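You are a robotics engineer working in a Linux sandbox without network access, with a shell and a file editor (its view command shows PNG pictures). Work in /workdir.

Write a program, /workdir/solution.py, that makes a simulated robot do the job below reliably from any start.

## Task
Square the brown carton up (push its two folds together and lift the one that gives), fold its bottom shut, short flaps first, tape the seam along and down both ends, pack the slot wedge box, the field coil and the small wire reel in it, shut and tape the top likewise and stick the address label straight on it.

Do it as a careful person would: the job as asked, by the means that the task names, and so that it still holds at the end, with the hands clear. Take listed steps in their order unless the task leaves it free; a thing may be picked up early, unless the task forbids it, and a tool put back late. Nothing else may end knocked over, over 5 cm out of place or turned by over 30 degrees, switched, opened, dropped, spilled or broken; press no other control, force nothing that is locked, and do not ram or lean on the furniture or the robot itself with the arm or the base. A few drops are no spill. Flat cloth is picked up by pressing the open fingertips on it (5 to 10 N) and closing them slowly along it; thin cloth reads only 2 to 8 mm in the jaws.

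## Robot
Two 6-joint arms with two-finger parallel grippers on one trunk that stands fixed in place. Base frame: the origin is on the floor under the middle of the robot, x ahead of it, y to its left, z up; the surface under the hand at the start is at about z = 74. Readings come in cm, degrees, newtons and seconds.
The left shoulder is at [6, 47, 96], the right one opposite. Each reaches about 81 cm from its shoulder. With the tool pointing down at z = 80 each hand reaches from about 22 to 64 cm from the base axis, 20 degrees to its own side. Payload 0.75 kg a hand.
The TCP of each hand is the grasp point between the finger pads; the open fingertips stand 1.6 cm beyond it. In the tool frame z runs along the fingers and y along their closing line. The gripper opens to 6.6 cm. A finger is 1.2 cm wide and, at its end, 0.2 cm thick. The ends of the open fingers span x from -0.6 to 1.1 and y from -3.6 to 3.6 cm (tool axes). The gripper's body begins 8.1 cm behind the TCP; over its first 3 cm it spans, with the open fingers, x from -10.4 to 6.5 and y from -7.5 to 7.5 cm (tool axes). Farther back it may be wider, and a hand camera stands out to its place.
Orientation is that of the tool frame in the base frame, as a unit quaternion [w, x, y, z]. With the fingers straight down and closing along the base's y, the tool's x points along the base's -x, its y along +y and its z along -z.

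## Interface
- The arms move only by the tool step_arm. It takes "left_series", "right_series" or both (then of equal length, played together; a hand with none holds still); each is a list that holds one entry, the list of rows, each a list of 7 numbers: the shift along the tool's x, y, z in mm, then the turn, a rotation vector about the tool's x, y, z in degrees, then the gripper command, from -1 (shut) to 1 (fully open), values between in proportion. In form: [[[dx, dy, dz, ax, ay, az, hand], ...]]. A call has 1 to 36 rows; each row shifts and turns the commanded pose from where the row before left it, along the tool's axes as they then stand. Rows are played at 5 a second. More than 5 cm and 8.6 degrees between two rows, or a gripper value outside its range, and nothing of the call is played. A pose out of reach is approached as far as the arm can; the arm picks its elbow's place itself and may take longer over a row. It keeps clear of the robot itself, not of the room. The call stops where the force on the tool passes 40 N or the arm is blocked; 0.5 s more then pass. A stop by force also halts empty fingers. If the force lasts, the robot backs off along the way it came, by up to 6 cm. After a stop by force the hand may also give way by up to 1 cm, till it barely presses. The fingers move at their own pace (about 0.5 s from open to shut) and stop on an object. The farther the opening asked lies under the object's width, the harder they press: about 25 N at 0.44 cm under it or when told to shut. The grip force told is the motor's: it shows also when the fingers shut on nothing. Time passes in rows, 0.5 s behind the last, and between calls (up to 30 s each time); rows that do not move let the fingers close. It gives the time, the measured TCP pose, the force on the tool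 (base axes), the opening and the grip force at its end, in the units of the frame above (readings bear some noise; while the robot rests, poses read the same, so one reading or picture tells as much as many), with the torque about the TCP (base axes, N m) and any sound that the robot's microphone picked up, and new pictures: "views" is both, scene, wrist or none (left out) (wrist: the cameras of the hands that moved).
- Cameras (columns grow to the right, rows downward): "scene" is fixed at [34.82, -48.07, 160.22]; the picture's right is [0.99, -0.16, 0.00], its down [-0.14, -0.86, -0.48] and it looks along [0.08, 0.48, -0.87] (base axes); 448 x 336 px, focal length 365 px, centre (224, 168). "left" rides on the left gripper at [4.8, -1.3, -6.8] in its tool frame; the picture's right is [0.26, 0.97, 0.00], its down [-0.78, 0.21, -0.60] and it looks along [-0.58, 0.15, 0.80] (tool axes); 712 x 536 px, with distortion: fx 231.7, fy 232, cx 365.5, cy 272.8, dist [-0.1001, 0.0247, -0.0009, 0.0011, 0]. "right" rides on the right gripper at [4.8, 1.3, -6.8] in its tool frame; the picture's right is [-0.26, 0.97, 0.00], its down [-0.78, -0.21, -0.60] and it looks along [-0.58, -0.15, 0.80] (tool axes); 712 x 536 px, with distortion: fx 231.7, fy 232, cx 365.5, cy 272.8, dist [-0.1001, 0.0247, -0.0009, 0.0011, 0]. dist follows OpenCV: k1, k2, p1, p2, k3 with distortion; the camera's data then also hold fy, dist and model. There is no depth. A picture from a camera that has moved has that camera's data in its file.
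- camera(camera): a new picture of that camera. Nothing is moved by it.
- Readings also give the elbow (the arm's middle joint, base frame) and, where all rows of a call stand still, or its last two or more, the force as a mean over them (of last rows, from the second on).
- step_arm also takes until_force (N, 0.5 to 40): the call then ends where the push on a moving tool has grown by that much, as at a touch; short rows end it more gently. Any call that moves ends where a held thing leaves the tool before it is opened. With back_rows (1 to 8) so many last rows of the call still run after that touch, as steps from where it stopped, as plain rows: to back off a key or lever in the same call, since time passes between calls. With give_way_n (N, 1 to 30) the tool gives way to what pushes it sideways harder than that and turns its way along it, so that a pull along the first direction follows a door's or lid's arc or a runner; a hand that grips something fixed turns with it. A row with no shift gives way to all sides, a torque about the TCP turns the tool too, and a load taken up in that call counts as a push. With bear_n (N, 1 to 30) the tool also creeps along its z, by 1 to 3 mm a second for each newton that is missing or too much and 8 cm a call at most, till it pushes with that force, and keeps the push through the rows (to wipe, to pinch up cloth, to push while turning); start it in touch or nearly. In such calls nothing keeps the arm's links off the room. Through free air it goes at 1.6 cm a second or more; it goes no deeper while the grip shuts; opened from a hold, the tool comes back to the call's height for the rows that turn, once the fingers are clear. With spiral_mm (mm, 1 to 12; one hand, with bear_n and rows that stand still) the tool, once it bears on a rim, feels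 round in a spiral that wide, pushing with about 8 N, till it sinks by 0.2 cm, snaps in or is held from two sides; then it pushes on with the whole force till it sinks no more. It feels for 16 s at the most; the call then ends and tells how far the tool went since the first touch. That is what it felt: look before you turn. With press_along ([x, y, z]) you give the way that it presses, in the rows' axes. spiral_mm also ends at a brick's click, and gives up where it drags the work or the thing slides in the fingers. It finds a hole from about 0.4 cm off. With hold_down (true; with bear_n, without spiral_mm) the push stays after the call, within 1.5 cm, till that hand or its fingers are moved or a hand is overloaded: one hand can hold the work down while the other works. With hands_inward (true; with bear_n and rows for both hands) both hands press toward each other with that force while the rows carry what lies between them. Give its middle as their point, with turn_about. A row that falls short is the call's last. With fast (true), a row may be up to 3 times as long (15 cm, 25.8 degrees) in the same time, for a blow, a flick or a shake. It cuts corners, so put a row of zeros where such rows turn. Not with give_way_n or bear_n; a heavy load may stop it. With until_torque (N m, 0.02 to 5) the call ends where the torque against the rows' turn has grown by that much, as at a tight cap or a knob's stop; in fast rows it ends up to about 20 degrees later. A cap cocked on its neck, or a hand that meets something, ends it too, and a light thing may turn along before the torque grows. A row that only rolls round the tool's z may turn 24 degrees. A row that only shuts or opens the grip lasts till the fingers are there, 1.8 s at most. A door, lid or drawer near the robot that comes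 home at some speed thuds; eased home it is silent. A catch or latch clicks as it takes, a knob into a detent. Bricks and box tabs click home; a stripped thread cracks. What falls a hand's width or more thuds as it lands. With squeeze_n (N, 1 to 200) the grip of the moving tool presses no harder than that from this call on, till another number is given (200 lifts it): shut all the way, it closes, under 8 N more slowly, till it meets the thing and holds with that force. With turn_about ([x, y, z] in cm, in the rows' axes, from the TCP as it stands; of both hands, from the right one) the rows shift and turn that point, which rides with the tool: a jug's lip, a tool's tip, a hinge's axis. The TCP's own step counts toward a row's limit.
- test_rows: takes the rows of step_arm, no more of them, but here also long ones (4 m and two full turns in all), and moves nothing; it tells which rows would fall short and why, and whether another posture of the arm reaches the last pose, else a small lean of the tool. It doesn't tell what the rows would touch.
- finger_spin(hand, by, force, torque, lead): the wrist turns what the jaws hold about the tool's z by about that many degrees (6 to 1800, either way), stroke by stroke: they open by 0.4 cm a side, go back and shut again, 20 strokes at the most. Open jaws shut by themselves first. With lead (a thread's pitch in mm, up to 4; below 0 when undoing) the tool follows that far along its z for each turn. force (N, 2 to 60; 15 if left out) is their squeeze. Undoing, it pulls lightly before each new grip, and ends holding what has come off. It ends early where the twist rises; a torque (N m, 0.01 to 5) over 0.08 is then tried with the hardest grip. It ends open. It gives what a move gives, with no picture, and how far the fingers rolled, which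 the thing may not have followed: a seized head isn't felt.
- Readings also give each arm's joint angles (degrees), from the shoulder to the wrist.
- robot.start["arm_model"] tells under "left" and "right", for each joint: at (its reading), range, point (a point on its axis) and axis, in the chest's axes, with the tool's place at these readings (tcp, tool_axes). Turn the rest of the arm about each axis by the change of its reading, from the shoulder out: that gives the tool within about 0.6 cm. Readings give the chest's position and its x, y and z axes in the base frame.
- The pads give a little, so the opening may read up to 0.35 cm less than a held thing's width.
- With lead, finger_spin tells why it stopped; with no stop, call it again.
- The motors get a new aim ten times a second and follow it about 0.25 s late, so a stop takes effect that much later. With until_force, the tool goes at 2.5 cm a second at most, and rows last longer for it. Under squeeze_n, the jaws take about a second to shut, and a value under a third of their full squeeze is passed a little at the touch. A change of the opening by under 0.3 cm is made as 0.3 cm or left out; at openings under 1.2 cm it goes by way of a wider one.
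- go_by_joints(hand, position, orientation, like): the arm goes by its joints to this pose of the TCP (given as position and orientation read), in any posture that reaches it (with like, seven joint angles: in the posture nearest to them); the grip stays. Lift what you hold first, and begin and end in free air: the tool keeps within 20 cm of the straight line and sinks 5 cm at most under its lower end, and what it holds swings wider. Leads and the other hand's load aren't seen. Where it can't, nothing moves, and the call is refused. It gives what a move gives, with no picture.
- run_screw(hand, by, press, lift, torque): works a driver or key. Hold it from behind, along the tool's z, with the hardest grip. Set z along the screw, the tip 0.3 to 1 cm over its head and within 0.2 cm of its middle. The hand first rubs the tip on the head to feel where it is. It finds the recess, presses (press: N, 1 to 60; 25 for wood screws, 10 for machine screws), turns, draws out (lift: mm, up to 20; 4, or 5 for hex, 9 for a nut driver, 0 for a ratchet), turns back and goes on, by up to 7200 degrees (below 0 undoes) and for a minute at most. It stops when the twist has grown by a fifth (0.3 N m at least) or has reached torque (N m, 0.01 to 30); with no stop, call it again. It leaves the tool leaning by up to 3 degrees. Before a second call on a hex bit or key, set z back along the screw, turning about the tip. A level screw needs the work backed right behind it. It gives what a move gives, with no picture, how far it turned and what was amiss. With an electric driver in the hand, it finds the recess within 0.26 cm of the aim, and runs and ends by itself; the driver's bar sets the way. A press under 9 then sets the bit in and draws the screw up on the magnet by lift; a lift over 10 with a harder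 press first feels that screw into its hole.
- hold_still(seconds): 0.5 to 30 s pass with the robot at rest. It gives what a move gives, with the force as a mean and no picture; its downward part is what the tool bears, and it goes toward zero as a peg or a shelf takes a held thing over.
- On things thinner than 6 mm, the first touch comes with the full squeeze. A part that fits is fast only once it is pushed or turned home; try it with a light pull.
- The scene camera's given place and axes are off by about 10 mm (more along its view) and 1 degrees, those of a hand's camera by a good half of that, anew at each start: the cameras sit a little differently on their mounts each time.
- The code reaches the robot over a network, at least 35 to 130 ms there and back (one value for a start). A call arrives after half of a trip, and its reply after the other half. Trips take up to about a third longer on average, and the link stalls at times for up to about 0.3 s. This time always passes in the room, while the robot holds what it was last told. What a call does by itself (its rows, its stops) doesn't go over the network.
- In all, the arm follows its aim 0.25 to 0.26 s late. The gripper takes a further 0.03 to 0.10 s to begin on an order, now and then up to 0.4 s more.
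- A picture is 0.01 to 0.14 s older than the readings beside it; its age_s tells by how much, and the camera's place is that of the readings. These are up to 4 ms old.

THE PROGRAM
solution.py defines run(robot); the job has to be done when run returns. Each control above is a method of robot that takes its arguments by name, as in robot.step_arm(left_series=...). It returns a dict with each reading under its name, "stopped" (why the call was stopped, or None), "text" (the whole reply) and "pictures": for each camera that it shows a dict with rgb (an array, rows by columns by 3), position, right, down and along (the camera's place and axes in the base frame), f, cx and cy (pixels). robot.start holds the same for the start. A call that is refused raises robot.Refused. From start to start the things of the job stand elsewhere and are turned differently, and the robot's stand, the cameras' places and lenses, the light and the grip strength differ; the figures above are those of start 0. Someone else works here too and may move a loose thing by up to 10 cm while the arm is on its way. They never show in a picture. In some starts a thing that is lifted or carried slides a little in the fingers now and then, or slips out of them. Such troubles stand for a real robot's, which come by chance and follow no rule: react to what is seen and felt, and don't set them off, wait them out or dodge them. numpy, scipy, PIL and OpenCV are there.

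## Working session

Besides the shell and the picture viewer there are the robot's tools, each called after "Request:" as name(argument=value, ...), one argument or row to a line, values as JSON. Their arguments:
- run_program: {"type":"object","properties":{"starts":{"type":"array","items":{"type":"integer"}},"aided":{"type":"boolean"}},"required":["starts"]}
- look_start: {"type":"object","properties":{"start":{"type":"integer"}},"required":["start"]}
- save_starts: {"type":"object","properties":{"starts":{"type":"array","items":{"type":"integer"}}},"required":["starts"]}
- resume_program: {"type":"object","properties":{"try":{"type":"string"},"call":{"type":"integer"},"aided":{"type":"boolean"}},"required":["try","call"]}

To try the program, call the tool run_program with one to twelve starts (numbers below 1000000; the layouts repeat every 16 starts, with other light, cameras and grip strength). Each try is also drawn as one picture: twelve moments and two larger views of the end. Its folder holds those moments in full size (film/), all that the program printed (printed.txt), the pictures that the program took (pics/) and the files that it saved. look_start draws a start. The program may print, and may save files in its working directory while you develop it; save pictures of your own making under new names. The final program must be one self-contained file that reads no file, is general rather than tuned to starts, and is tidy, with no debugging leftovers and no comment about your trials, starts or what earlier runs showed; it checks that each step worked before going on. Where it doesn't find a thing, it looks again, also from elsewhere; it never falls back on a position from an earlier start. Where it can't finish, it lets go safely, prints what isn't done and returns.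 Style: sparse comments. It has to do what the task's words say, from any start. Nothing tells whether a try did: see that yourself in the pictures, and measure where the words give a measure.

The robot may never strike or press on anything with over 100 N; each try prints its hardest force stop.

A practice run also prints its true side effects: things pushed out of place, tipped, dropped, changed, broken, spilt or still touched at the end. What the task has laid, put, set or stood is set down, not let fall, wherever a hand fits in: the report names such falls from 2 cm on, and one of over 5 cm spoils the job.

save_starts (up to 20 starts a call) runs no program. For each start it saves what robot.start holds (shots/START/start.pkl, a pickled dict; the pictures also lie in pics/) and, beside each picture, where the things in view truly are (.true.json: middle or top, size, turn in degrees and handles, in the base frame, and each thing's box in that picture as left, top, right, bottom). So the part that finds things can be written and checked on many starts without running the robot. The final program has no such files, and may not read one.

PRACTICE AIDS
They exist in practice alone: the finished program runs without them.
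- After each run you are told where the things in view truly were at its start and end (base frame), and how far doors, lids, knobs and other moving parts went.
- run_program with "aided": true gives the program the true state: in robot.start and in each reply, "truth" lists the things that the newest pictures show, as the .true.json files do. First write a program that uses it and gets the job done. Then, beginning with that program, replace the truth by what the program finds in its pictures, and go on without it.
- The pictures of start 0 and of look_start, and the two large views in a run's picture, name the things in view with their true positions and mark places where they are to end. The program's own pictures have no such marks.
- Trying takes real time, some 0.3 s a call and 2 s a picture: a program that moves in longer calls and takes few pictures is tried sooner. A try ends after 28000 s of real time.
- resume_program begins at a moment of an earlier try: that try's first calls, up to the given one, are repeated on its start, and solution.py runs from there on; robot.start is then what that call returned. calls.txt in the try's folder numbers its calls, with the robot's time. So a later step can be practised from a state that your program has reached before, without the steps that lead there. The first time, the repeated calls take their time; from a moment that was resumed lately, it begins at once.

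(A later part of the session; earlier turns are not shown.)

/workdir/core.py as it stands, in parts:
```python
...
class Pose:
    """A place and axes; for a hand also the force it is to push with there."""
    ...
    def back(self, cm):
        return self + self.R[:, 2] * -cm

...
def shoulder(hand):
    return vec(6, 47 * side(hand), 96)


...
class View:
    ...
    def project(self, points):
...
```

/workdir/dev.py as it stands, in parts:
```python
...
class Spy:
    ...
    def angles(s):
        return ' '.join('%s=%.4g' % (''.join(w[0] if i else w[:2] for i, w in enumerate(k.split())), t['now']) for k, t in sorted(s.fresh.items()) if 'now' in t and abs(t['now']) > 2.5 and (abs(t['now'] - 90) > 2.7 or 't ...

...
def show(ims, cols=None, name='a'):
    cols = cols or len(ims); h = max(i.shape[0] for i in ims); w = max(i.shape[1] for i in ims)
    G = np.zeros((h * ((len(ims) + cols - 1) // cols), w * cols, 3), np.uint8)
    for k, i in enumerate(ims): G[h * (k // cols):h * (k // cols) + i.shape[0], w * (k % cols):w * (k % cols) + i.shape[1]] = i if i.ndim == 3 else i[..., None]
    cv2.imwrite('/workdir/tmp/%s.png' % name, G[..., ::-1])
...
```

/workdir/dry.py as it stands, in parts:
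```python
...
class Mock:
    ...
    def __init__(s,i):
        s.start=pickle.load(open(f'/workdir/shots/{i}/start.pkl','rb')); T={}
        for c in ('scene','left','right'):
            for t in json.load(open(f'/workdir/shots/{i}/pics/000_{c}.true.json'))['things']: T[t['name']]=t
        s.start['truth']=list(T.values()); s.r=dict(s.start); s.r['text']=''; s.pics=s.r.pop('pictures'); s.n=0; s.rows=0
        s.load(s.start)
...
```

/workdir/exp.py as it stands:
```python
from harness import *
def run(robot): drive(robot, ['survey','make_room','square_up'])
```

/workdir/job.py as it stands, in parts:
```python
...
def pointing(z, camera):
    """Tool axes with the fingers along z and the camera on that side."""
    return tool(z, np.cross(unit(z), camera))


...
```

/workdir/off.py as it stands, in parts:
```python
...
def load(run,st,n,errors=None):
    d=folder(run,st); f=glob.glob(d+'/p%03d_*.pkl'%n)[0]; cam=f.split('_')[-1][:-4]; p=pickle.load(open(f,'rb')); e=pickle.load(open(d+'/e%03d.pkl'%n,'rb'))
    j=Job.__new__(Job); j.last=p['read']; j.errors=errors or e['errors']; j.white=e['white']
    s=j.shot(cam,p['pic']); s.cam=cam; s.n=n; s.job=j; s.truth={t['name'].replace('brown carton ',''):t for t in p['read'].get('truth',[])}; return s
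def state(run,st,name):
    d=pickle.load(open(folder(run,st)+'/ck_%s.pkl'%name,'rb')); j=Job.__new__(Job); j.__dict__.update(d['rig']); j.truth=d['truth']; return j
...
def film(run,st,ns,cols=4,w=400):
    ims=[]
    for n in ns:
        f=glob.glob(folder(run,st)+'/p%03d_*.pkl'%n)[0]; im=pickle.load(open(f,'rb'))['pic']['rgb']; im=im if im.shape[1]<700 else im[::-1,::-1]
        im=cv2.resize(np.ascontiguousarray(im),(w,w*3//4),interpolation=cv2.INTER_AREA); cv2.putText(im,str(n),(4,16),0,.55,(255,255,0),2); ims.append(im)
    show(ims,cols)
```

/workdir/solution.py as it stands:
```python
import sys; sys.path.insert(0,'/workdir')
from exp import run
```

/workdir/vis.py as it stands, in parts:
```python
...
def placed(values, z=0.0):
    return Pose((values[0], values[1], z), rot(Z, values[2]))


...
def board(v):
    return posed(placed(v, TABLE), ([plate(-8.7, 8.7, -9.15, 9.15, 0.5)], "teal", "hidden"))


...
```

```bash
cd /workdir && for e in e061 e062 e068; do echo "#### $e"; cat $e.py; done
```

```text
#### e061
from lib import *
def run(robot):
    g,spy=begin(robot,('058','c')); top=84.4
    def say():
        g.picture('scene'); print('   ',spy.angles(),[(k[:5],t['centre'],t['tilt']) for k,t in spy.fresh.items() if k[:2] in('sl','fi','sm')])
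    B=box_now(spy); c=vec(*B.p[:2],81.8); yaw=heading(B.R[:,0])-90
    def P(c,yaw,roll,d=1.3): return pinch2(c,yaw,roll,d,half=10.6,beta=32)
    g.go(**{h:g.aim[h]+8*Z for h in HANDS})
    g.travel(grip=.4,**{h:p+10*Z for h,p in P(c,yaw,0,-2.5).items()}); g.go(tol=.3,**P(c,yaw,0,-2.5)); g.go(speed=6,**P(c,yaw,0)); g.move(left=-1.,right=-1.,rest=3); say()
    T=vec(34,2,79.3)
    def at(t,up=1.5):
        a=np.radians(90*t); p=c+t*(T-c); p[2]=74+up+7.8*np.cos(a)+5.3*np.sin(a); return P(p,yaw+t*(4-yaw),90*t)
    g.move(speed=8,spin=25,**both(at(0),*[at(t) for t in (.2,.4,.6,.8,1)],at(1,0))); say()
    g.move(left=.4,right=.4,rest=2); g.go(**{h:g.aim[h].turned(Y,-20)+6*Z for h in HANDS}); say()
    ck(g,'u'); B=frame((34,2,0),94) if DRY else box_now(spy); print(B.p,heading(B.R[:,0]))
    def S(n,z,F=0): return {h:(B@tipat(vec(side(h)*4,-side(h)*n,top+z),hand_R(h,side(h)*15,0))).pushing(B.R@vec(0,-side(h)*F,0)) for h in HANDS}
    g.travel(grip=-1.,**S(3.5,10)); g.go(tol=.4,**S(3.5,4.5)); g.move(speed=6,**both(S(7,4.5),S(10.6,4,3))); say()
    g.go(**both(S(6,4.8),S(6,11))); g.travel(right=Pose((35,-22,100),DOWN)); say()
    ck(g,'a')
    if not DRY: B=box_now(spy)
    print(B.p,heading(B.R[:,0]))
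    T=dict(spy.truth); print([T[k] for k in ('slot wedge box','field coil','small wire reel')])
    for name,e,s,off,turn in (('slot wedge box',3.2,1,1.5,0),('field coil',-3,1,0,0),('small wire reel',-3,-1,0,0)):
        t=T[name]; c=vec(*t['centre']); hgt=t['size'][2]; cam=rot(Z,t['yaw']+180+turn)@X
        R=pointing(rot(np.cross(Z,cam),25)@-Z,cam)
        P=tipat(c-off*cam+Z*(hgt/2-1.8),R)
        g.travel(left=P+16*Z,grip=1.); g.go(left=P+4*Z,tol=.4); look(g,'left'); g.go(left=P,speed=6); g.move(left=-1.,rest=3); g.go(left=P+20*Z); w=g.width('left')
        Rb=rot(Y,-12*np.sign(e))@rot(X,-25*s)@tool(-Z,s*X)
        Q=B@tipat(vec(e,-3*s,74.8+hgt-1.8+.5),Rb)
        g.travel(left=Q+18*Z); g.go(left=Q+17*Z,tol=.4); look(g,'left')
        g.move(left=Q+7*Z,speed=8); say(); g.move(left=Q,speed=6); say(); look(g,'left')
        g.move(left=grip_for(w+1.2),rest=2); g.go(left=Q+18*Z); say()
    ck(g,'b')
#### e062
from lib import *
def run(robot):
    g,spy=begin(robot,('060','c')); top=84.4
    B=box_now(spy); print(B.p,heading(B.R[:,0]))
    def Hd(z,F=0): return (B@tipat(vec(3,0,top+z),hand_R('left',35,0))).pushing(-F*Z)
    P=Pose((56.9,-39.2,76.9),rot(Z,92))@GRIP
    g.travel(right=P.back(8)+4*Z,grip=.5); g.go(right=P.back(3),tol=.3); g.go(right=P,speed=5,tol=.3)
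    g.move(right=-1.,rest=3); g.load['right']=GUNLOAD
    g.move(right=P+8*Z,speed=6); g.go(right=P+20*Z)
    g.travel(left=Hd(9),grip=1.); g.move(left=[Hd(4,1),Hd(2,3),Hd(.5,8),Hd(0,14)],speed=6); look(g)
    g.travel(right=gunat(B,-18,top+4,0),speed=14); look(g,'scene','left'); gunsay(g,spy,B)
    ck(g,'a')
    def G(x,z,t,fx=0,fz=0): return gunat(B,x,top+z,t,0).pushing(B.R@vec(fx,0,-fz))
    def tau(t): return np.dot(g.last['right_wrist_torque'],B.R[:,1])+.2+.25*np.sin(np.radians(t))
    def read(): return B.inv()@(g.at('right')@GUNLOAD[2])-top*Z
    def step(*P,cam='left',bear=None,t=45,**k):
        if bear is not None:
            R=g.aim['right'].toward(P[-1],.5).R; k.update(bear_n=float(np.linalg.norm(bear)),press_along=[float(v) for v in R.T@B.R@unit(bear)])
        g.move(right=list(P),speed=5,**k); g.picture(cam); gunsay(g,spy,B)
    def H(z,F=0,n=-4.8): return (B@tipat(vec(-1,n,top+z),hand_R('left',0,35,across=False,flip=True))).pushing(-F*Z)
    g.go(right=[G(-15,0,0),G(-14,-5.5,0)],tol=.4)
    step(G(-11.7,-5.5,0),G(-11.7,-5.5,0,7),G(-11.7,0,0,7))
    step(G(-11.5,2,0,4),G(-10.3,3,0,2),G(-8,2.8,0,1),G(-7.5,1.2,0,1,7))
    step(G(-4,1.2,5,0,7),bear=(0,0,-3))
    g.go(left=[g.aim['left'].pushing(0*Z),g.aim['left'].back(5).pushing(0*Z)])
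    g.go(left=g.aim['left']+B.R@vec(0,-12,0))
    g.travel(left=H(4,n=-9))
    step(G(6,1.2,42,0,7),bear=(0,0,-2))
    g.go(left=H(3)); g.move(left=[H(0.3,3),H(0,14)],speed=6)
    step(G(10,1.2,45,0,7),bear=(0,0,-2))
    z0=read()[2]+tau(45)-1.2; print('z0',z0)
    step(G(13.5,1.2,48,0,7))
    g.learn('right',gain=1)
    x=read()[0]-2.8
    g.go(right=G(x+2.8,z0-.3,56))
    step(G(x,z0-.3,56,-8),G(x,z0-4.6,56,-8),cam='scene')
    step(G(x,z0-4.6,38,-8),G(x,z0-4.6,28,-8))
    step(G(x+3,z0-4,35))
    g.go(right=[G(x+3,8,20),G(-5,12,0)+vec(0,-12,0)])
    g.go(left=[H(0),H(5,n=-9)]); g.travel(left=seeing('left',B@vec(21,-7,top+9),B@vec(10.5,0,top-1)))
    look(g,'left','scene')
    g.travel(right=P+16*Z,speed=14); g.go(right=P+4*Z,tol=.3); g.move(right=P+.2*Z,speed=5); g.move(right=.5,rest=2); g.load['right']=None
    g.go(right=[P.back(3),P.back(8)+8*Z]); look(g)
    ck(g,'b')
    t=spy.truth['address label']; print(t,spy.truth['label feeder'])
    c=vec(*t['centre'])
    g.travel(right=seeing('right',c+vec(-8,-10,7),c)); look(g,'right')
    g.travel(right=seeing('right',c+vec(-3,-3,12),c,up=X)); look(g,'right')
    ck(g,'c')
#### e068
from lib import *
def run(robot):
    g,spy=begin(robot,('066','b')); top=84.4
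    B=box_now(spy); print(B.p,heading(B.R[:,0]))
    def say(c='right'): 
        g.picture('scene'); g.picture(c); t=spy.fresh.get('address label',{}); print('    ',[t.get(k) for k in ('centre','yaw','tilt','foot_top_z')],spy.fresh.get('right wall',{}).get('centre'))
    def K(pitch,rel=4): return tipat(vec(-3.6,0,0),pointing(rot(Z,rel)@rot(Y,pitch)@X,-rot(Z,rel)@Y))
    T=B@Pose((1,3.8,top),rot(Z,180))
    def D(e,z,F=0): return (B@tipat(vec(e,3.8,top+z),hand_R('left',15,36,across=False,flip=True))).pushing(-F*Z)
    g.travel(left=D(-1.8,9),grip=grip_for(2.5)); g.go(left=D(-1.8,3),tol=.3); g.move(left=[D(-1.8,.3,3),D(-1.8,0,12)],speed=4); say('left'); ck(g,'a')
    g.move(right=(T@K(25)+.8*Z,grip_for(1.4)),rest=2); say()
    for d in (1,2.2,3.5): g.move(right=T@K(25+4*d)+.8*Z+B.R@vec(d,0,0),speed=3); say()
    g.go(right=T@K(45)+8*Z+B.R@vec(5,0,0)); say()
    g.travel(right=Pose((33,-28,100),DOWN))
    ck(g,'b')
    last=-1.8
    for e in (1.5,4):
        g.go(left=[D(last,2.5),D(e,2.5)]); g.move(left=[D(e,.3,3),D(e,0,9)],speed=5); last=e; say('left')
    g.go(left=D(e,8)); say('left')
    ck(g,'c')
```

View /workdir/runs/077_start2/fit008_feeder.jpg

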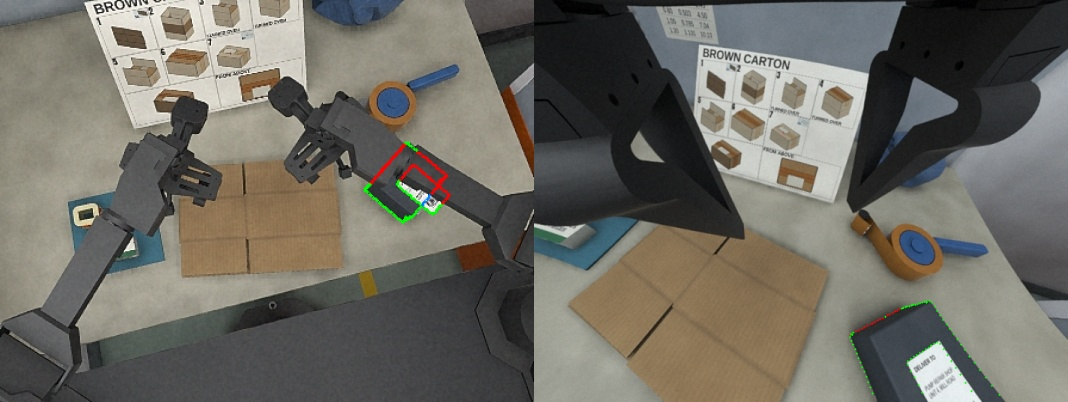

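```bash
cd /workdir && nproc && for d in runs/077_start* runs/076_start* runs/075_start*; do echo $d $(stat -c %y $d/solution.py | cut -c12-19) $(stat -c %y $d/p002_scene.pkl | cut -c12-19) $(stat -c %y $d/log.txt | cut -c12-19) $(stat -c %y $d/film.png | cut -c12-19) $(tail -1 $d/calls.txt | cut -c1-60) $(ls $d/p0*.pkl | wc -l); done; grep -E "~|FIT|#[0-9]+ mv" runs/077_start13/log.txt | tail -32 | cut -c1-230
```

```text
2
runs/077_start13 14:46:27 14:46:33 14:48:28 00:00:00 49 53.6 s camera 24
runs/077_start2 14:46:23 14:46:30 14:46:43 00:00:00 8 7.5 s camera 6
runs/077_start5 14:46:23 14:46:30 14:48:39 00:00:00 48 53.1 s camera 24
runs/077_start7 14:46:19 14:46:26 14:48:37 00:00:00 49 55.1 s camera 24
runs/076_start0 14:39:54 14:40:00 14:42:38 00:00:00 58 72.5 s camera 28
runs/076_start13 14:40:01 14:40:06 14:43:11 00:00:00 78 92.2 s camera 37
runs/076_start5 14:39:56 14:40:03 14:42:24 00:00:00 58 69.6 s camera 28
runs/075_start0 14:31:43 14:35:03 00:00:00 120 128.0 s step_arm 21
#14 mv t=15.2 | L[42.9 11.4 76.7] F[-11 11 16] w0.0 | R[41.0 -12.7 77.1] F[-10 -8 19] w0.0
#15 mv t=16.4 | L[41.2 12.5 76.8] F[10 -10 3] w0.0 | R[42.1 -11.7 77.0] F[-6 -11 14] w0.0
#16 mv t=17.8 | L[41.0 13.0 80.2] F[-0 -0 -7] w0.0 | R[41.1 -10.8 80.3] F[1 0 -7] w0.0
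#17 mv t=20.8 | L[41.2 13.1 89.6] F[2 -2 -7] w0.0 | R[41.1 -11.1 89.8] F[0 1 -8] w0.0
   FIT flat_carton [18, 19, 20] [43.0 0.2 90.2] grade 0.99 [[264, 270], [131, 132], [150, 150]] surprise 2
#21 mv t=23.8 | L[42.5 20.4 77.4] F[-2 2 4] w0.0 | R[42.4 -14.7 78.0] F[1 1 5] w6.6
#22 mv t=24.9 | L[42.5 20.2 76.1] F[-7 4 5] w0.0 | R[42.4 -14.3 76.7] F[-7 -7 5] w6.6
#23 mv t=25.7 | L[42.5 20.2 75.8] F[-8 4 5] w0.0 | R[42.4 -14.3 76.5] F[-7 -6 7] w6.6
#24 mv t=26.5 | L[42.5 20.2 75.6] F[-10 6 10] w0.0 | R[42.4 -14.3 76.5] F[-6 -6 11] w6.6
#25 mv t=27.3 | L[42.6 20.1 75.6] F[-7 6 12] w0.0
#26 mv t=28.5 | L[42.5 20.2 75.8] F[3 -2 -8] w0.0 | R[42.4 -14.3 77.2] F[4 3 -8] w6.6
#27 mv t=29.6 | L[42.5 19.6 75.9] F[-8 12 6] w0.0 | R[42.2 -13.7 77.3] F[-11 -16 6] w6.6
   ~ touched 0.31 0.86 table -0.13 0.27 #28 baw=178 | carton [43.4 8.2 74.2] yaw -90 tilt 0 lag [0.0 0.0 0.0] [0.0 0.0 0.0]
#29 mv t=31.3 | L[42.5 19.6 75.9] F[-8 13 4] w0.0 | R[41.9 -13.6 78.4] F[12 2 -8] w6.6
   ~ 10N #30 baw=174.3 lew=5.7 | carton [43.3 8.1 74.2] yaw -91 tilt 0 lag [-0.0 0.0 -0.0] [0.3 0.0 0.6]
#31 mv t=33.1 | L[42.6 19.5 76.0] F[-4 22 4] w0.0 | R[41.8 -13.5 79.5] F[9 -12 -6] w6.6
   ~ lifted #32 baw=170.2 lew=9.8 | carton [43.3 8.0 74.2] yaw -91 tilt 0 lag [-0.1 0.1 -0.0] [0.4 0.1 0.8]
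#33 mv t=35.2 | L[42.6 19.6 75.9] F[-1 9 2] w0.0 | R[42.3 -10.5 86.9] F[1 -10 -1] w6.6
   ~ 42 #34 baw=140.2 lew=39.8 | carton [43.5 8.0 74.2] yaw -90 tilt 0 lag [-0.1 0.0 0.1] [-0.2 0.5 0.5]
#35 mv t=37.4 | L[42.7 19.7 75.9] F[-4 6 2] w0.0 | R[42.3 -3.0 92.3] F[-10 -12 9] w6.6
   ~ 77 #36 baw=103.6 lew=76.4 riw=76.4 | carton [43.6 8.0 74.2] yaw -90 tilt 0 lag [-0.2 -0.1 0.1] [-0.4 0.4 0.1]
#37 mv t=40.3 | L[42.2 28.9 97.2] F[1 -0 -7] w0.0
   ~ alone #38 baw=158.1 lew=21.9 riw=21.9 | carton [42.6 16.2 76.0] yaw -91 tilt 10 lag [0.0 0.0 0.0] [0.8 -0.5 0.9]
#39 mv t=42.7 | R[41.4 5.3 90.9] F[-13 -16 -1] w6.6
   ~ 110 #40 baw=158.1 lew=21.9 riw=21.9 | carton [42.6 16.2 76.0] yaw -91 tilt 10 lag [-0.0 -0.0 -0.1] [0.3 0.4 1.4]
#41 mv t=45.6 | R[41.5 10.7 88.2] F[-13 -18 1] w6.6
   ~ 135 #42 baw=158.1 lew=21.9 riw=21.9 | carton [42.6 16.2 76.0] yaw -91 tilt 10 lag [-0.1 -0.1 -0.1] [0.2 0.1 0.9]
#43 mv t=49.5 | R[41.8 -0.3 100.5] F[1 1 -7] w6.6
   ~ free #44 baw=158.1 lew=21.9 riw=21.9 | carton [42.6 16.2 76.0] yaw -91 tilt 10 lag [-0.1 -0.0 -0.3] [0.0 0.0 0.0]
#45 mv t=50.4 | L[42.3 29.0 98.4] F[2 0 -7] w0.0 | R[41.8 -0.2 100.7] F[12 13 1] w6.6
#46 mv t=53.4 | L[32.4 16.6 100.2] F[7 -9 2] w4.7 | R[31.8 -5.2 100.3] F[7 12 -0] w4.6
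   FIT box [47, 48, 49] [42.6 15.9 87.3 -70.2] grade 0.54 [[108, 264], [177, 254], [142, 277]] surprise 22stat: cannot statx 'runs/075_start0/p002_scene.pkl': No such file or directory
```

```bash
cd /workdir && grep -E "~|FIT|#[0-9]+ mv" runs/077_start5/log.txt | tail -32 | cut -c1-230
```

```text
#13 mv t=13.4 | L[39.0 11.2 78.9] F[1 -1 4] w0.0 | R[44.0 -13.7 78.9] F[2 2 3] w0.0
#14 mv t=15.0 | L[39.2 11.0 76.7] F[-11 12 16] w0.0 | R[44.2 -13.8 76.7] F[-3 -2 21] w0.0
#15 mv t=16.8 | L[40.8 11.3 76.7] F[-8 6 10] w0.0 | R[42.0 -14.1 76.7] F[11 6 6] w0.0
#16 mv t=18.2 | L[40.8 11.6 80.2] F[1 -1 -7] w0.0 | R[40.8 -13.4 79.8] F[0 2 -8] w0.0
#17 mv t=21.2 | L[40.7 11.5 89.5] F[2 -1 -7] w0.0 | R[41.2 -13.5 89.3] F[1 0 -6] w0.0
   FIT flat_carton [18, 19, 20] [43.0 -0.8 90.8] grade 0.99 [[262, 266], [103, 103], [157, 157]] surprise 2
#21 mv t=24.0 | L[42.0 18.4 77.7] F[-4 2 5] w0.0 | R[42.2 -16.9 77.3] F[1 1 5] w6.6
#22 mv t=25.3 | L[42.2 18.8 76.1] F[-9 4 5] w0.0 | R[42.0 -16.8 76.0] F[0 -0 6] w6.6
#23 mv t=26.1 | L[42.4 18.7 76.0] F[-10 4 10] w0.0 | R[42.0 -16.8 76.0] F[-2 -2 11] w6.6
#24 mv t=26.9 | L[42.5 18.7 76.0] F[-12 7 17] w0.0
#25 mv t=28.1 | L[42.3 18.6 76.1] F[7 -4 -10] w0.0 | R[42.0 -16.7 76.5] F[7 5 -7] w6.6
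#26 mv t=29.3 | L[42.2 18.0 76.1] F[-11 13 7] w0.0 | R[42.0 -16.2 76.8] F[-10 -16 3] w6.6
   ~ touched 0.16 0.82 table 0.10 0.30 #27 baw=178 | carton [43.0 6.3 74.2] yaw -89 tilt 0 lag [0.0 0.0 0.0] [0.0 0.0 0.0]
#28 mv t=30.9 | L[42.2 17.9 76.1] F[-10 15 5] w0.0 | R[41.5 -16.2 77.8] F[8 -2 -9] w6.6
   ~ 10N #29 baw=175.7 lew=4.3 | carton [42.9 6.3 74.3] yaw -90 tilt 1 lag [-0.0 0.0 -0.0] [0.4 0.1 0.6]
#30 mv t=32.8 | L[42.3 17.9 76.1] F[-4 23 6] w0.0 | R[41.5 -16.1 78.9] F[11 -12 -5] w6.6
   ~ lifted #31 baw=170 lew=10 | carton [42.9 6.2 74.2] yaw -90 tilt 0 lag [-0.1 0.1 -0.0] [0.4 0.2 0.8]
#32 mv t=34.8 | L[42.4 17.9 76.1] F[-6 10 6] w0.0 | R[41.9 -13.1 86.1] F[1 -7 -5] w6.6
   ~ 42 #33 baw=140.2 lew=39.8 | carton [43.1 6.2 74.2] yaw -89 tilt 0 lag [-0.2 0.1 0.0] [0.0 0.5 0.5]
#34 mv t=37.0 | L[42.4 18.1 75.9] F[-1 6 3] w0.0 | R[42.1 -5.4 91.2] F[-8 -12 8] w6.6
   ~ 77 #35 baw=103.5 lew=76.5 riw=76.5 | carton [43.2 6.2 74.2] yaw -89 tilt 0 lag [-0.2 -0.1 0.2] [-0.2 0.3 0.1]
#36 mv t=39.9 | L[41.6 27.4 97.0] F[1 -1 -7] w0.0
   ~ alone #37 baw=103.5 lew=76.5 riw=76.5 | carton [43.2 6.2 74.2] yaw -89 tilt 0 lag [0.0 0.0 0.0] [-0.2 0.3 0.1]
#38 mv t=42.3 | R[41.9 3.2 91.0] F[-8 -8 6] w6.5
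   ~ 110 #39 baw=69.4 lew=110.6 riw=110.6 | carton [43.2 6.2 74.2] yaw -89 tilt 0 lag [-0.1 -0.1 -0.2] [-0.0 0.0 -0.0]
#40 mv t=45.2 | R[41.7 8.2 87.7] F[-11 -14 8] w6.5
   ~ 135 #41 baw=45 lew=135 riw=135 | carton [43.1 6.1 74.2] yaw -89 tilt 0 lag [-0.1 -0.0 -0.3] [0.1 0.2 -0.1]
#42 mv t=49.0 | R[42.1 -2.7 99.3] F[2 2 -7] w6.6
   ~ free #43 baw=99.3 lew=80.7 riw=80.7 | carton [42.8 6.2 74.2] yaw -89 tilt 0 lag [-0.2 -0.0 -0.4] [0.0 0.0 0.0]
#44 mv t=49.9 | L[41.9 27.4 98.4] F[1 -1 -7] w0.0 | R[42.1 -2.8 99.4] F[1 -0 -6] w6.6
#45 mv t=52.9 | L[31.7 15.4 99.8] F[6 -10 2] w4.6 | R[32.2 -7.1 99.5] F[6 11 -0] w4.7
   FIT box [46, 47, 48] [43.1 6.5 90.7 -9.9] grade 0.84 [[217, 261], [176, 222], [253, 284]] surprise 3
```

```bash
cd /workdir && python3 - <<'EOF'
from off import *
ims=[]
for run,st,n in ((77,5,7),(77,7,3),(77,13,7)):
    s=load(run,st,n); j=state(run,st,'survey'); c=s.project(vec(j.board[0],j.board[1],75)).astype(int)
    x0=int(np.clip(c[0]-90,0,712-180)); y0=int(np.clip(c[1]-90,0,536-180))
    ims.append(cv2.resize(np.ascontiguousarray(s.rgb[y0:y0+180,x0:x0+180][::-1,::-1]),(400,400),interpolation=cv2.INTER_CUBIC))
fs=sorted(glob.glob('runs/061_*/p*_left.pkl')); print([f[-13:] for f in fs])
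for f in fs[::3]:
    im=pickle.load(open(f,'rb'))['pic']['rgb'][::-1,::-1]; ims.append(cv2.resize(np.ascontiguousarray(im[60:536,120:596]),(400,400),interpolation=cv2.INTER_AREA))
show(ims,3)
for k in ('slot wedge box','field coil','small wire reel'): print(state(77,5,'survey').truth[k])
EOF
grep -E "baw|#" runs/019_*/printed.txt | tail -22 | cut -c1-200
```

```text
['p234_left.pkl', 'p240_left.pkl', 'p245_left.pkl', 'p252_left.pkl', 'p258_left.pkl', 'p263_left.pkl', 'p269_left.pkl']
{'name': 'slot wedge box', 'centre': [42.3, 30.9, 76.1], 'size': [8.5, 4.2, 3.0], 'yaw': -99.0, 'tilt': 0, 'foot_top_z': [74.6, 77.6]}
{'name': 'field coil', 'centre': [52.0, 34.2, 76.2], 'size': [5.2, 4.2, 3.2], 'yaw': -99.0, 'tilt': 0, 'foot_top_z': [74.6, 77.8]}
{'name': 'small wire reel', 'centre': [50.4, 24.5, 76.5], 'size': [5.2, 5.2, 3.8], 'yaw': -99.0, 'tilt': 0, 'foot_top_z': [74.6, 78.4]}
   #40 baw=45 frbf=1.3 lew=135.1 riw=135 | carton [35.7 12.3 74.3] yaw -92 tilt 1
#41 mv t=37.0 | R[35.9 9.7 84.6] F[-11 -22 20] w0.0
   #42 baw=45 frbf=1.3 lew=135.1 riw=135 | carton [35.9 14.0 74.3] yaw -92 tilt 1
#43 mv t=38.0 | R[36.0 10.9 84.6] F[-5 -13 25] w0.0
   #44 baw=45 frbf=1.5 lew=135.1 riw=135 | carton [36.0 15.2 74.3] yaw -92 tilt 1
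#45 mv t=43.8 | R[35.0 -10.6 92.1] F[9 10 -3] w0.0
   #46 baw=84.7 frbf=1.3 lew=95.3 riw=95.3 | carton [35.7 15.3 74.2] yaw -93 tilt 0
#47 mv t=46.8 | L[35.5 32.3 90.6] F[9 0 -4] w6.6 | R[35.4 -5.6 92.7] F[7 8 -2] w6.6
#48 mv t=48.8 | L[35.5 29.0 83.4] F[-6 5 4] w6.6 | R[35.5 1.7 83.6] F[-6 -10 4] w6.6
   #49 baw=89.5 frbf=1.2 lew=90.5 ribf=1.5 riw=90.5 | carton [34.4 14.9 74.2] yaw -89 tilt 0
#50 mv t=50.4 | L[35.2 26.9 83.6] F[-4 2 -1] w6.6 | R[35.7 3.3 83.4] F[-4 -8 4] w6.6
   #51 baw=131.8 frbf=1.2 lew=48.2 ribf=1.4 ritf=1.3 riw=48.2 | carton [34.0 16.4 78.5] yaw -92 tilt 25
#52 mv t=54.6 | L[35.6 10.8 91.8] F[-6 7 1] w6.6 | R[36.0 -10.9 91.7] F[9 7 -6] w6.6
   #53 baw=130.4 frbf=1.2 lew=49.6 ribf=1.4 ritf=1.3 riw=49.6 | carton [37.0 -0.8 83.4] yaw -102 tilt 45
#54 mv t=58.9 | L[37.2 11.1 91.0] F[-10 6 5] w6.6 | R[37.4 -11.1 90.8] F[-13 -7 4] w6.6
   #55 baw=123.4 frbf=1.1 lew=56.6 ribf=1.4 ritf=1.3 riw=56.6 | carton [35.1 0.0 80.1] yaw -97 tilt 35
#56 mv t=60.5 | L[37.3 11.0 87.3] F[-11 6 8] w6.6 | R[37.4 -11.0 86.8] F[-11 -8 6] w6.6
   #57 baw=125.3 frbf=1.1 lew=54.7 ribf=1.4 ritf=1.3 riw=54.7 | carton [35.2 0.4 79.9] yaw -97 tilt 33
#58 mv t=62.5 | L[37.7 15.8 86.5] F[12 -6 -9] w6.6 | R[37.9 -15.9 86.4] F[13 6 -8] w6.6
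   #59 baw=97.5 frbf=1.1 lew=82.5 ribf=1.4 ritf=1.3 riw=82.5 | carton [36.4 1.5 74.2] yaw -93 tilt 0
#60 mv t=64.9 | L[37.1 19.7 99.6] F[11 -3 -2] w6.6 | R[37.3 -19.9 99.6] F[12 3 -0] w6.6
   #63 baw=97.5 frbf=1.1 lew=82.5 ribf=1.4 ritf=1.3 riw=82.5 | 
```

View /workdir/tmp/a.png

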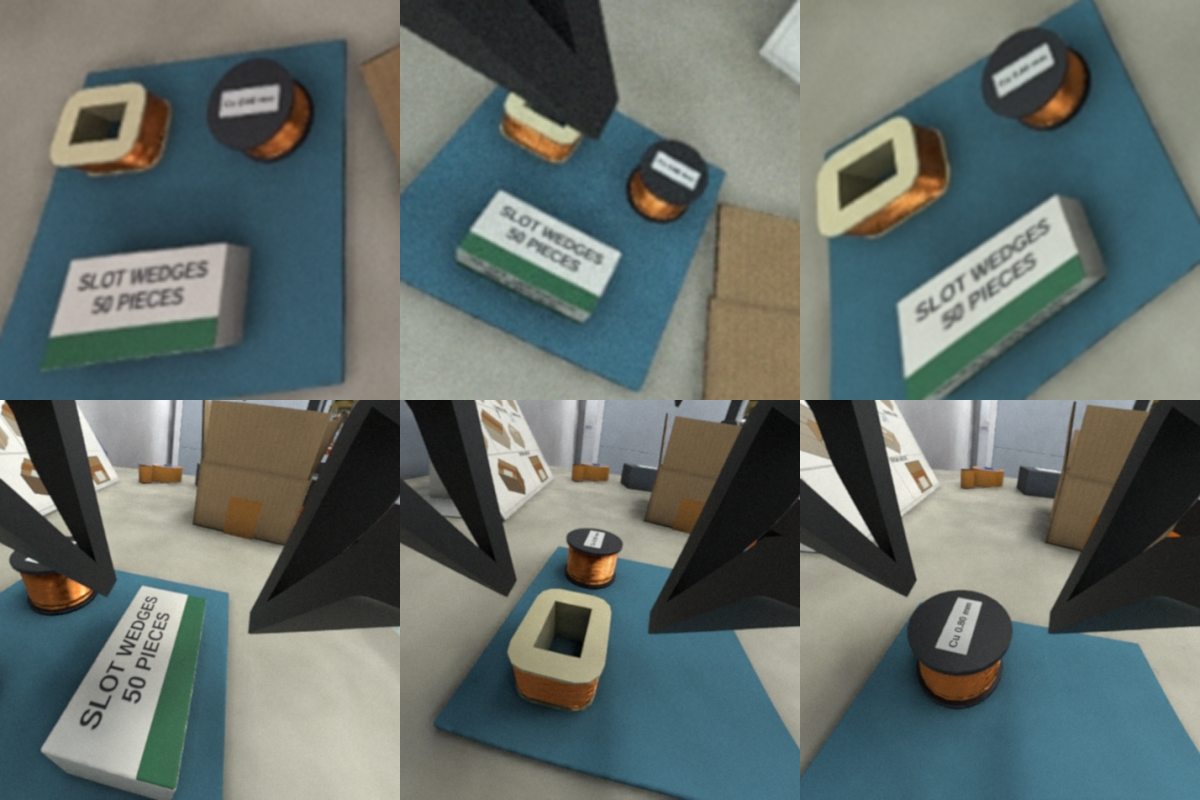

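```bash
cd /workdir && python3 - <<'EOF'
from off import *
fs=sorted(glob.glob('runs/062_*/p*.pkl')); print([f.split('/')[-1][1:-4] for f in fs])
ns=[int(f.split('/')[-1][1:4]) for f in fs]
film(62,None,ns[:12],4,400)
EOF
ls runs/04[1-9]_*/p*right.pkl runs/050*/p*right.pkl | head -20; grep -vE "^#[0-9]+ mv" runs/062_*/printed.txt | cut -c1-200 | head -40
```

```text
['276_scene', '278_scene', '279_left', '283_left', '285_left', '287_left', '292_left', '296_left', '298_left', '301_scene', '303_left', '305_left', '309_left', '310_scene', '316_scene', '318_right', '321_right']
runs/041_start8/p131_right.pkl
runs/041_start8/p133_right.pkl
runs/048_start8/p136_right.pkl
runs/048_start8/p138_right.pkl
[36.8 -4.1  0. ] 144.1502567780149
   #276 batf=90.3 frtf=85.7 ritf=90.9 | carton [41.1 2.3 79.2] yaw -36 tilt 90 pe gun [56.6 -39.3 96.1] yaw 90 tilt 8
   #279 batf=90.3 frtf=85.7 letf=90.3 ritf=90.9 | carton [41.1 2.3 79.2] yaw -36 tilt 90 pe gun [54.6 -17.7 103.0] yaw -19 tilt 90
      roller read [-17.9 -0.3 88.6] true [-17.8 0.5 88.7] [ 26.  17.  74.  26.  51. -38.] [1.  3.9 1.6]
== checkpoint a call 279
      roller read [-11.3 0.0 83.6] true [-12.1 0.3 83.7] [ 34.  13.  89.  24.  39. -37.] [-2.4 -7.3 -0.8]
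      roller read [-7.3 -0.2 85.4] true [-7.3 0.4 85.7] [ 39.  10.  90.  18.  38. -25.] [-0.6  4.3  1.3]
      roller read [-4.1 0.2 85.1] true [-4.0 0.5 85.6] [48.  7. 93.  2. 35. -9.] [-2.   3.5  0.4]
      roller read [5.1 0.2 83.9] true [7.1 -0.6 85.7] [ 88.  25.  83. -63.  62.  40.] [-2.4 -3.3  3.1]
      roller read [10.6 0.8 82.3] true [12.8 -0.1 84.0] [ 94.  32.  74. -62.  69.  43.] [3.3 2.  3.2]
z0 -3.2649318115316994
      roller read [14.1 0.9 82.0] true [16.4 0.1 83.6] [ 98.  40.  63. -62.  75.  40.] [4.  3.4 2.2]
      roller read [8.9 -0.4 76.9] true [12.0 -0.8 77.9] [ 96.  51.  63. -71.  77.  45.] [ 3.4  6.3 -3.1]
      roller read [10.4 -0.8 77.3] true [13.2 -0.6 78.4] [ 86.  27.  86. -59.  52.  53.] [ 2.3  3.4 -1.5]
      roller read [14.1 -0.2 77.4] true [17.0 -0.0 78.5] [ 93.  34.  75. -60.  62.  50.] [3.4 5.1 1.5]
   #310 batf=90.2 frtf=90.1 letf=90.2 ritf=90.9 | carton [41.3 2.5 79.2] yaw -36 tilt 90 pe gun [44.4 -22.3 112.4] yaw -105 tilt 87
   #316 batf=90.2 frtf=90.1 letf=90.2 ritf=90.9 | carton [41.3 2.5 79.2] yaw -36 tilt 90 pe gun [56.2 -39.3 76.9] yaw 92 tilt 0
== checkpoint b call 316
{'name': 'address label', 'centre': [35.3, -33.2, 81.5], 'size': [6.0, 10.0, 0.0], 'yaw': -82.0, 'tilt': 0, 'foot_top_z': [81.4, 81.6]} {'name': 'label feeder', 'centre': [38.6, -32.7, 77.7], 'size': 
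   #318 batf=90.2 frtf=90.1 letf=90.2 ritf=90.9 | carton [41.3 2.5 79.2] yaw -36 tilt 90 pe gun [56.2 -39.3 76.9] yaw 92 tilt 0
   #321 batf=90.2 frtf=90.1 letf=90.2 ritf=90.9 | carton [41.3 2.5 79.2] yaw -36 tilt 90 pe gun [56.2 -39.3 76.9] yaw 92 tilt 0
== checkpoint c call 321ls: cannot access 'runs/050*/p*right.pkl': No such file or directory
```

View /workdir/tmp/a.png

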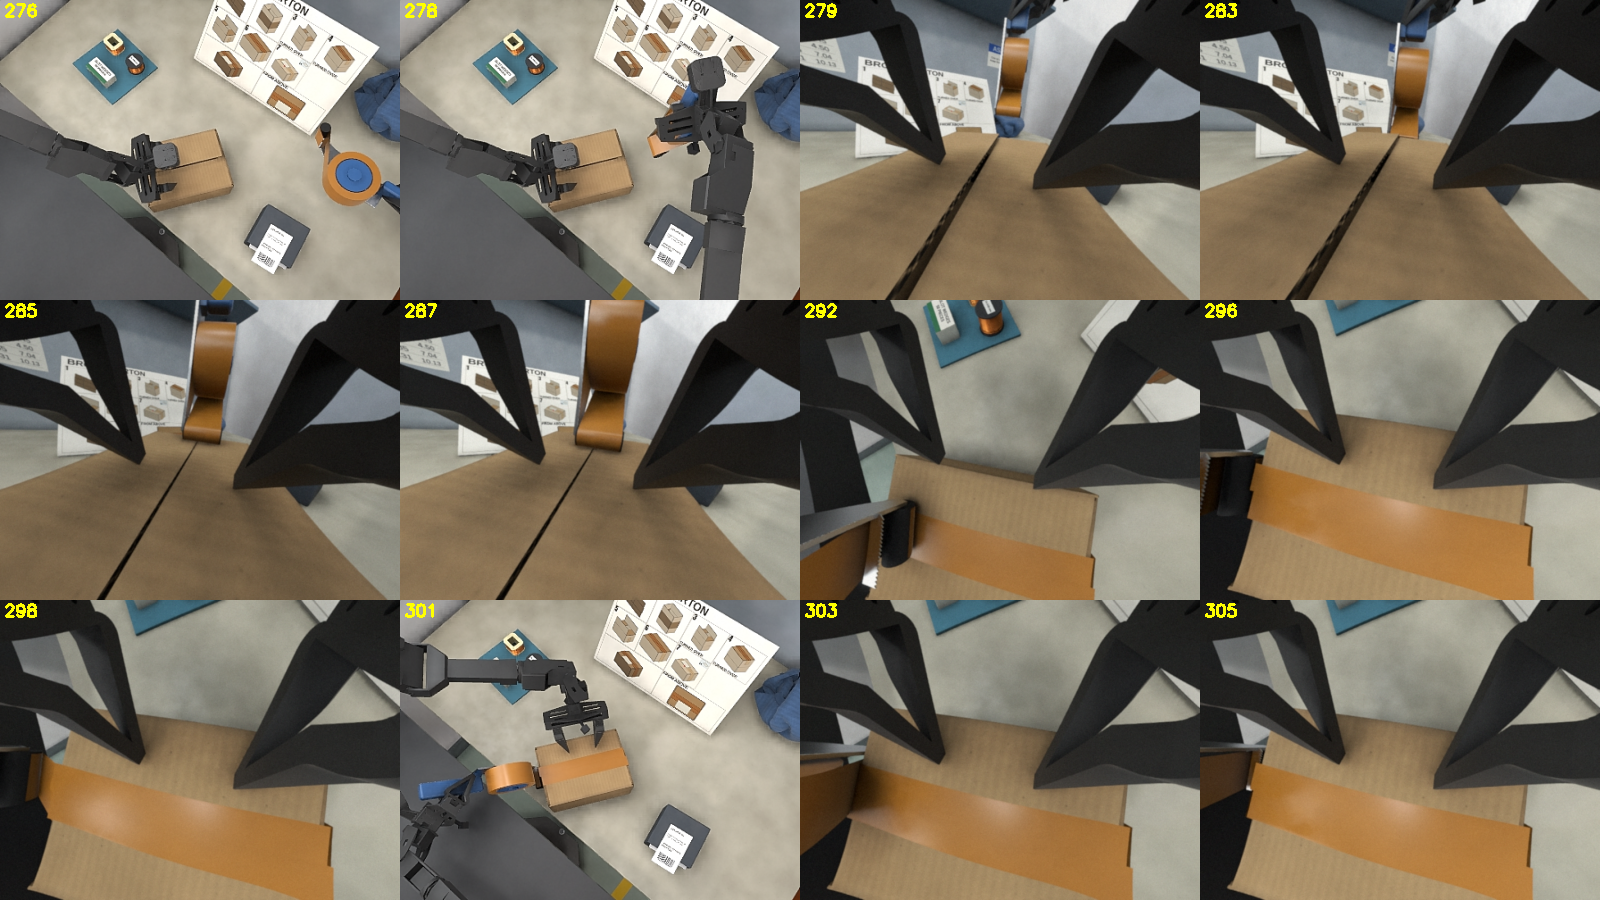

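```bash
cd /workdir && python3 - <<'EOF'
from off import *
ims=[]
for run in (66,68):
    fs=sorted(glob.glob('runs/%03d_*/p*.pkl'%run)); print([f.split('/')[-1][1:-4] for f in fs])
    for f in (fs[:8] if run==66 else fs[:2]+fs[-2:]):
        im=pickle.load(open(f,'rb'))['pic']['rgb']; im=im[60:310,130:448] if im.shape[1]<700 else im[::-1,::-1]
        im=cv2.resize(np.ascontiguousarray(im),(400,300),interpolation=cv2.INTER_AREA); cv2.putText(im,f.split('/')[-1][1:4],(4,16),0,.55,(255,255,0),2); ims.append(im)
show(ims,4)
import json
for i in range(16):
    T={}
    for c in ('scene','left','right'):
        for t in json.load(open(f'/workdir/shots/{i}/pics/000_{c}.true.json'))['things']: T[t['name']]=t
    g=T.get('blue tape gun'); f=T.get('address label')
    out=''
    if g:
        P=placed([*g['centre'][:2],g['yaw']],76.9)@Pose((-6,-1.67,0),pointing(rot(Y,-45)@-Z,X))
        out='gun %s %.0f wrist %.1f hover %.1f'%(g['centre'][:2],g['yaw'],np.linalg.norm(P.back(20).p-shoulder('right')),np.linalg.norm(P.back(28).p+4*Z-shoulder('right')))
    print(i,out,f and (f['centre'][:2],f['yaw']+90))
EOF
cut -c1-190 runs/066_*/printed.txt | head -40
```

```text
['347_scene', '348_right', '350_scene', '351_right', '353_scene', '354_right', '356_scene', '357_right', '359_scene', '360_right', '362_scene', '363_right', '365_scene', '366_right', '368_scene', '369_right']
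['364_scene', '365_left', '367_scene', '368_right', '370_scene', '371_right', '373_scene', '374_right', '376_scene', '377_right', '379_scene', '380_right', '384_scene', '385_left', '388_scene', '389_left', '391_scene', '392_left']
0  ([34.2, -33.2], 10.0)
1  ([36.6, -31.2], -11.0)
2  ([36.4, -35.7], 34.0)
3  ([33.7, -32.3], -10.0)
4  ([33.4, -30.9], -10.0)
5  ([36.5, -31.8], -12.0)
6  ([34.7, -29.9], -24.0)
7  ([36.4, -30.2], 13.0)
8  ([35.3, -33.2], 8.0)
9  ([35.3, -31.1], 34.0)
10  ([35.6, -31.9], 1.0)
11 gun [55.7, -35.9] 89 wrist 52.1 hover 53.2 ([37.2, -32.2], -11.0)
12  ([34.7, -29.2], 0.0)
13  ([34.0, -30.5], 13.0)
14  ([36.8, -32.1], -19.0)
15  ([36.8, -28.8], -12.0)
[38.  -5.7  0. ] 148.02307967060497
#343 mv t=433.4 | L[28.7 -12.6 97.6] F[1 -2 -7] w6.6
#344 mv t=438.8 | L[38.3 24.9 102.6] F[-9 6 -5] w6.6
#345 mv t=441.8 | R[30.8 -5.7 98.7] F[-1 -13 -0] w0.0
#346 mv t=442.9 | R[30.8 -5.7 92.0] F[-0 3 5] w0.0
     [[33.4, -7.6, 90.0], -121.0, 34, [87.2, 92.9]]
== checkpoint a call 348
#349 mv t=444.4 | R[30.9 -6.0 89.2] F[0 3 4] w0.0
     [[33.5, -7.9, 87.2], -121.0, 32, [84.5, 90.0]]
#352 mv t=445.5 | R[30.9 -6.0 87.7] F[1 4 4] w0.0
     [[33.8, -8.2, 86.5], -119.0, 23, [84.5, 88.5]]
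#355 mv t=446.6 | R[30.9 -6.1 86.2] F[-2 -3 3] w0.0
     [[33.9, -8.4, 85.7], -118.0, 13, [84.5, 86.9]]
#358 mv t=447.7 | R[30.8 -6.1 85.2] F[-2 -8 4] w0.0
     [[33.9, -8.4, 85.2], -118.0, 2, [84.5, 85.9]]
== checkpoint b call 360
#361 mv t=449.0 | R[30.9 -6.2 85.4] F[0 1 -7] w1.4
     [[33.9, -8.4, 85.0], -118.0, 3, [84.5, 85.5]]
#364 mv t=450.9 | R[28.9 -4.5 86.1] F[0 -16 4] w1.4 right hand out of reach, approached as far as the arm can: row 6 (row 6: the arm would meet the robot's body; short by 0.3 cm and 0.0 degr
     [[31.5, -6.9, 85.4], -121.0, 12, [84.5, 86.2]]
#367 mv t=452.4 | R[26.0 -3.0 92.6] F[0 1 -6] w1.4
     [[26.9, -4.8, 89.1], -146.0, 55, [84.5, 93.7]]
== checkpoint c call 369
```

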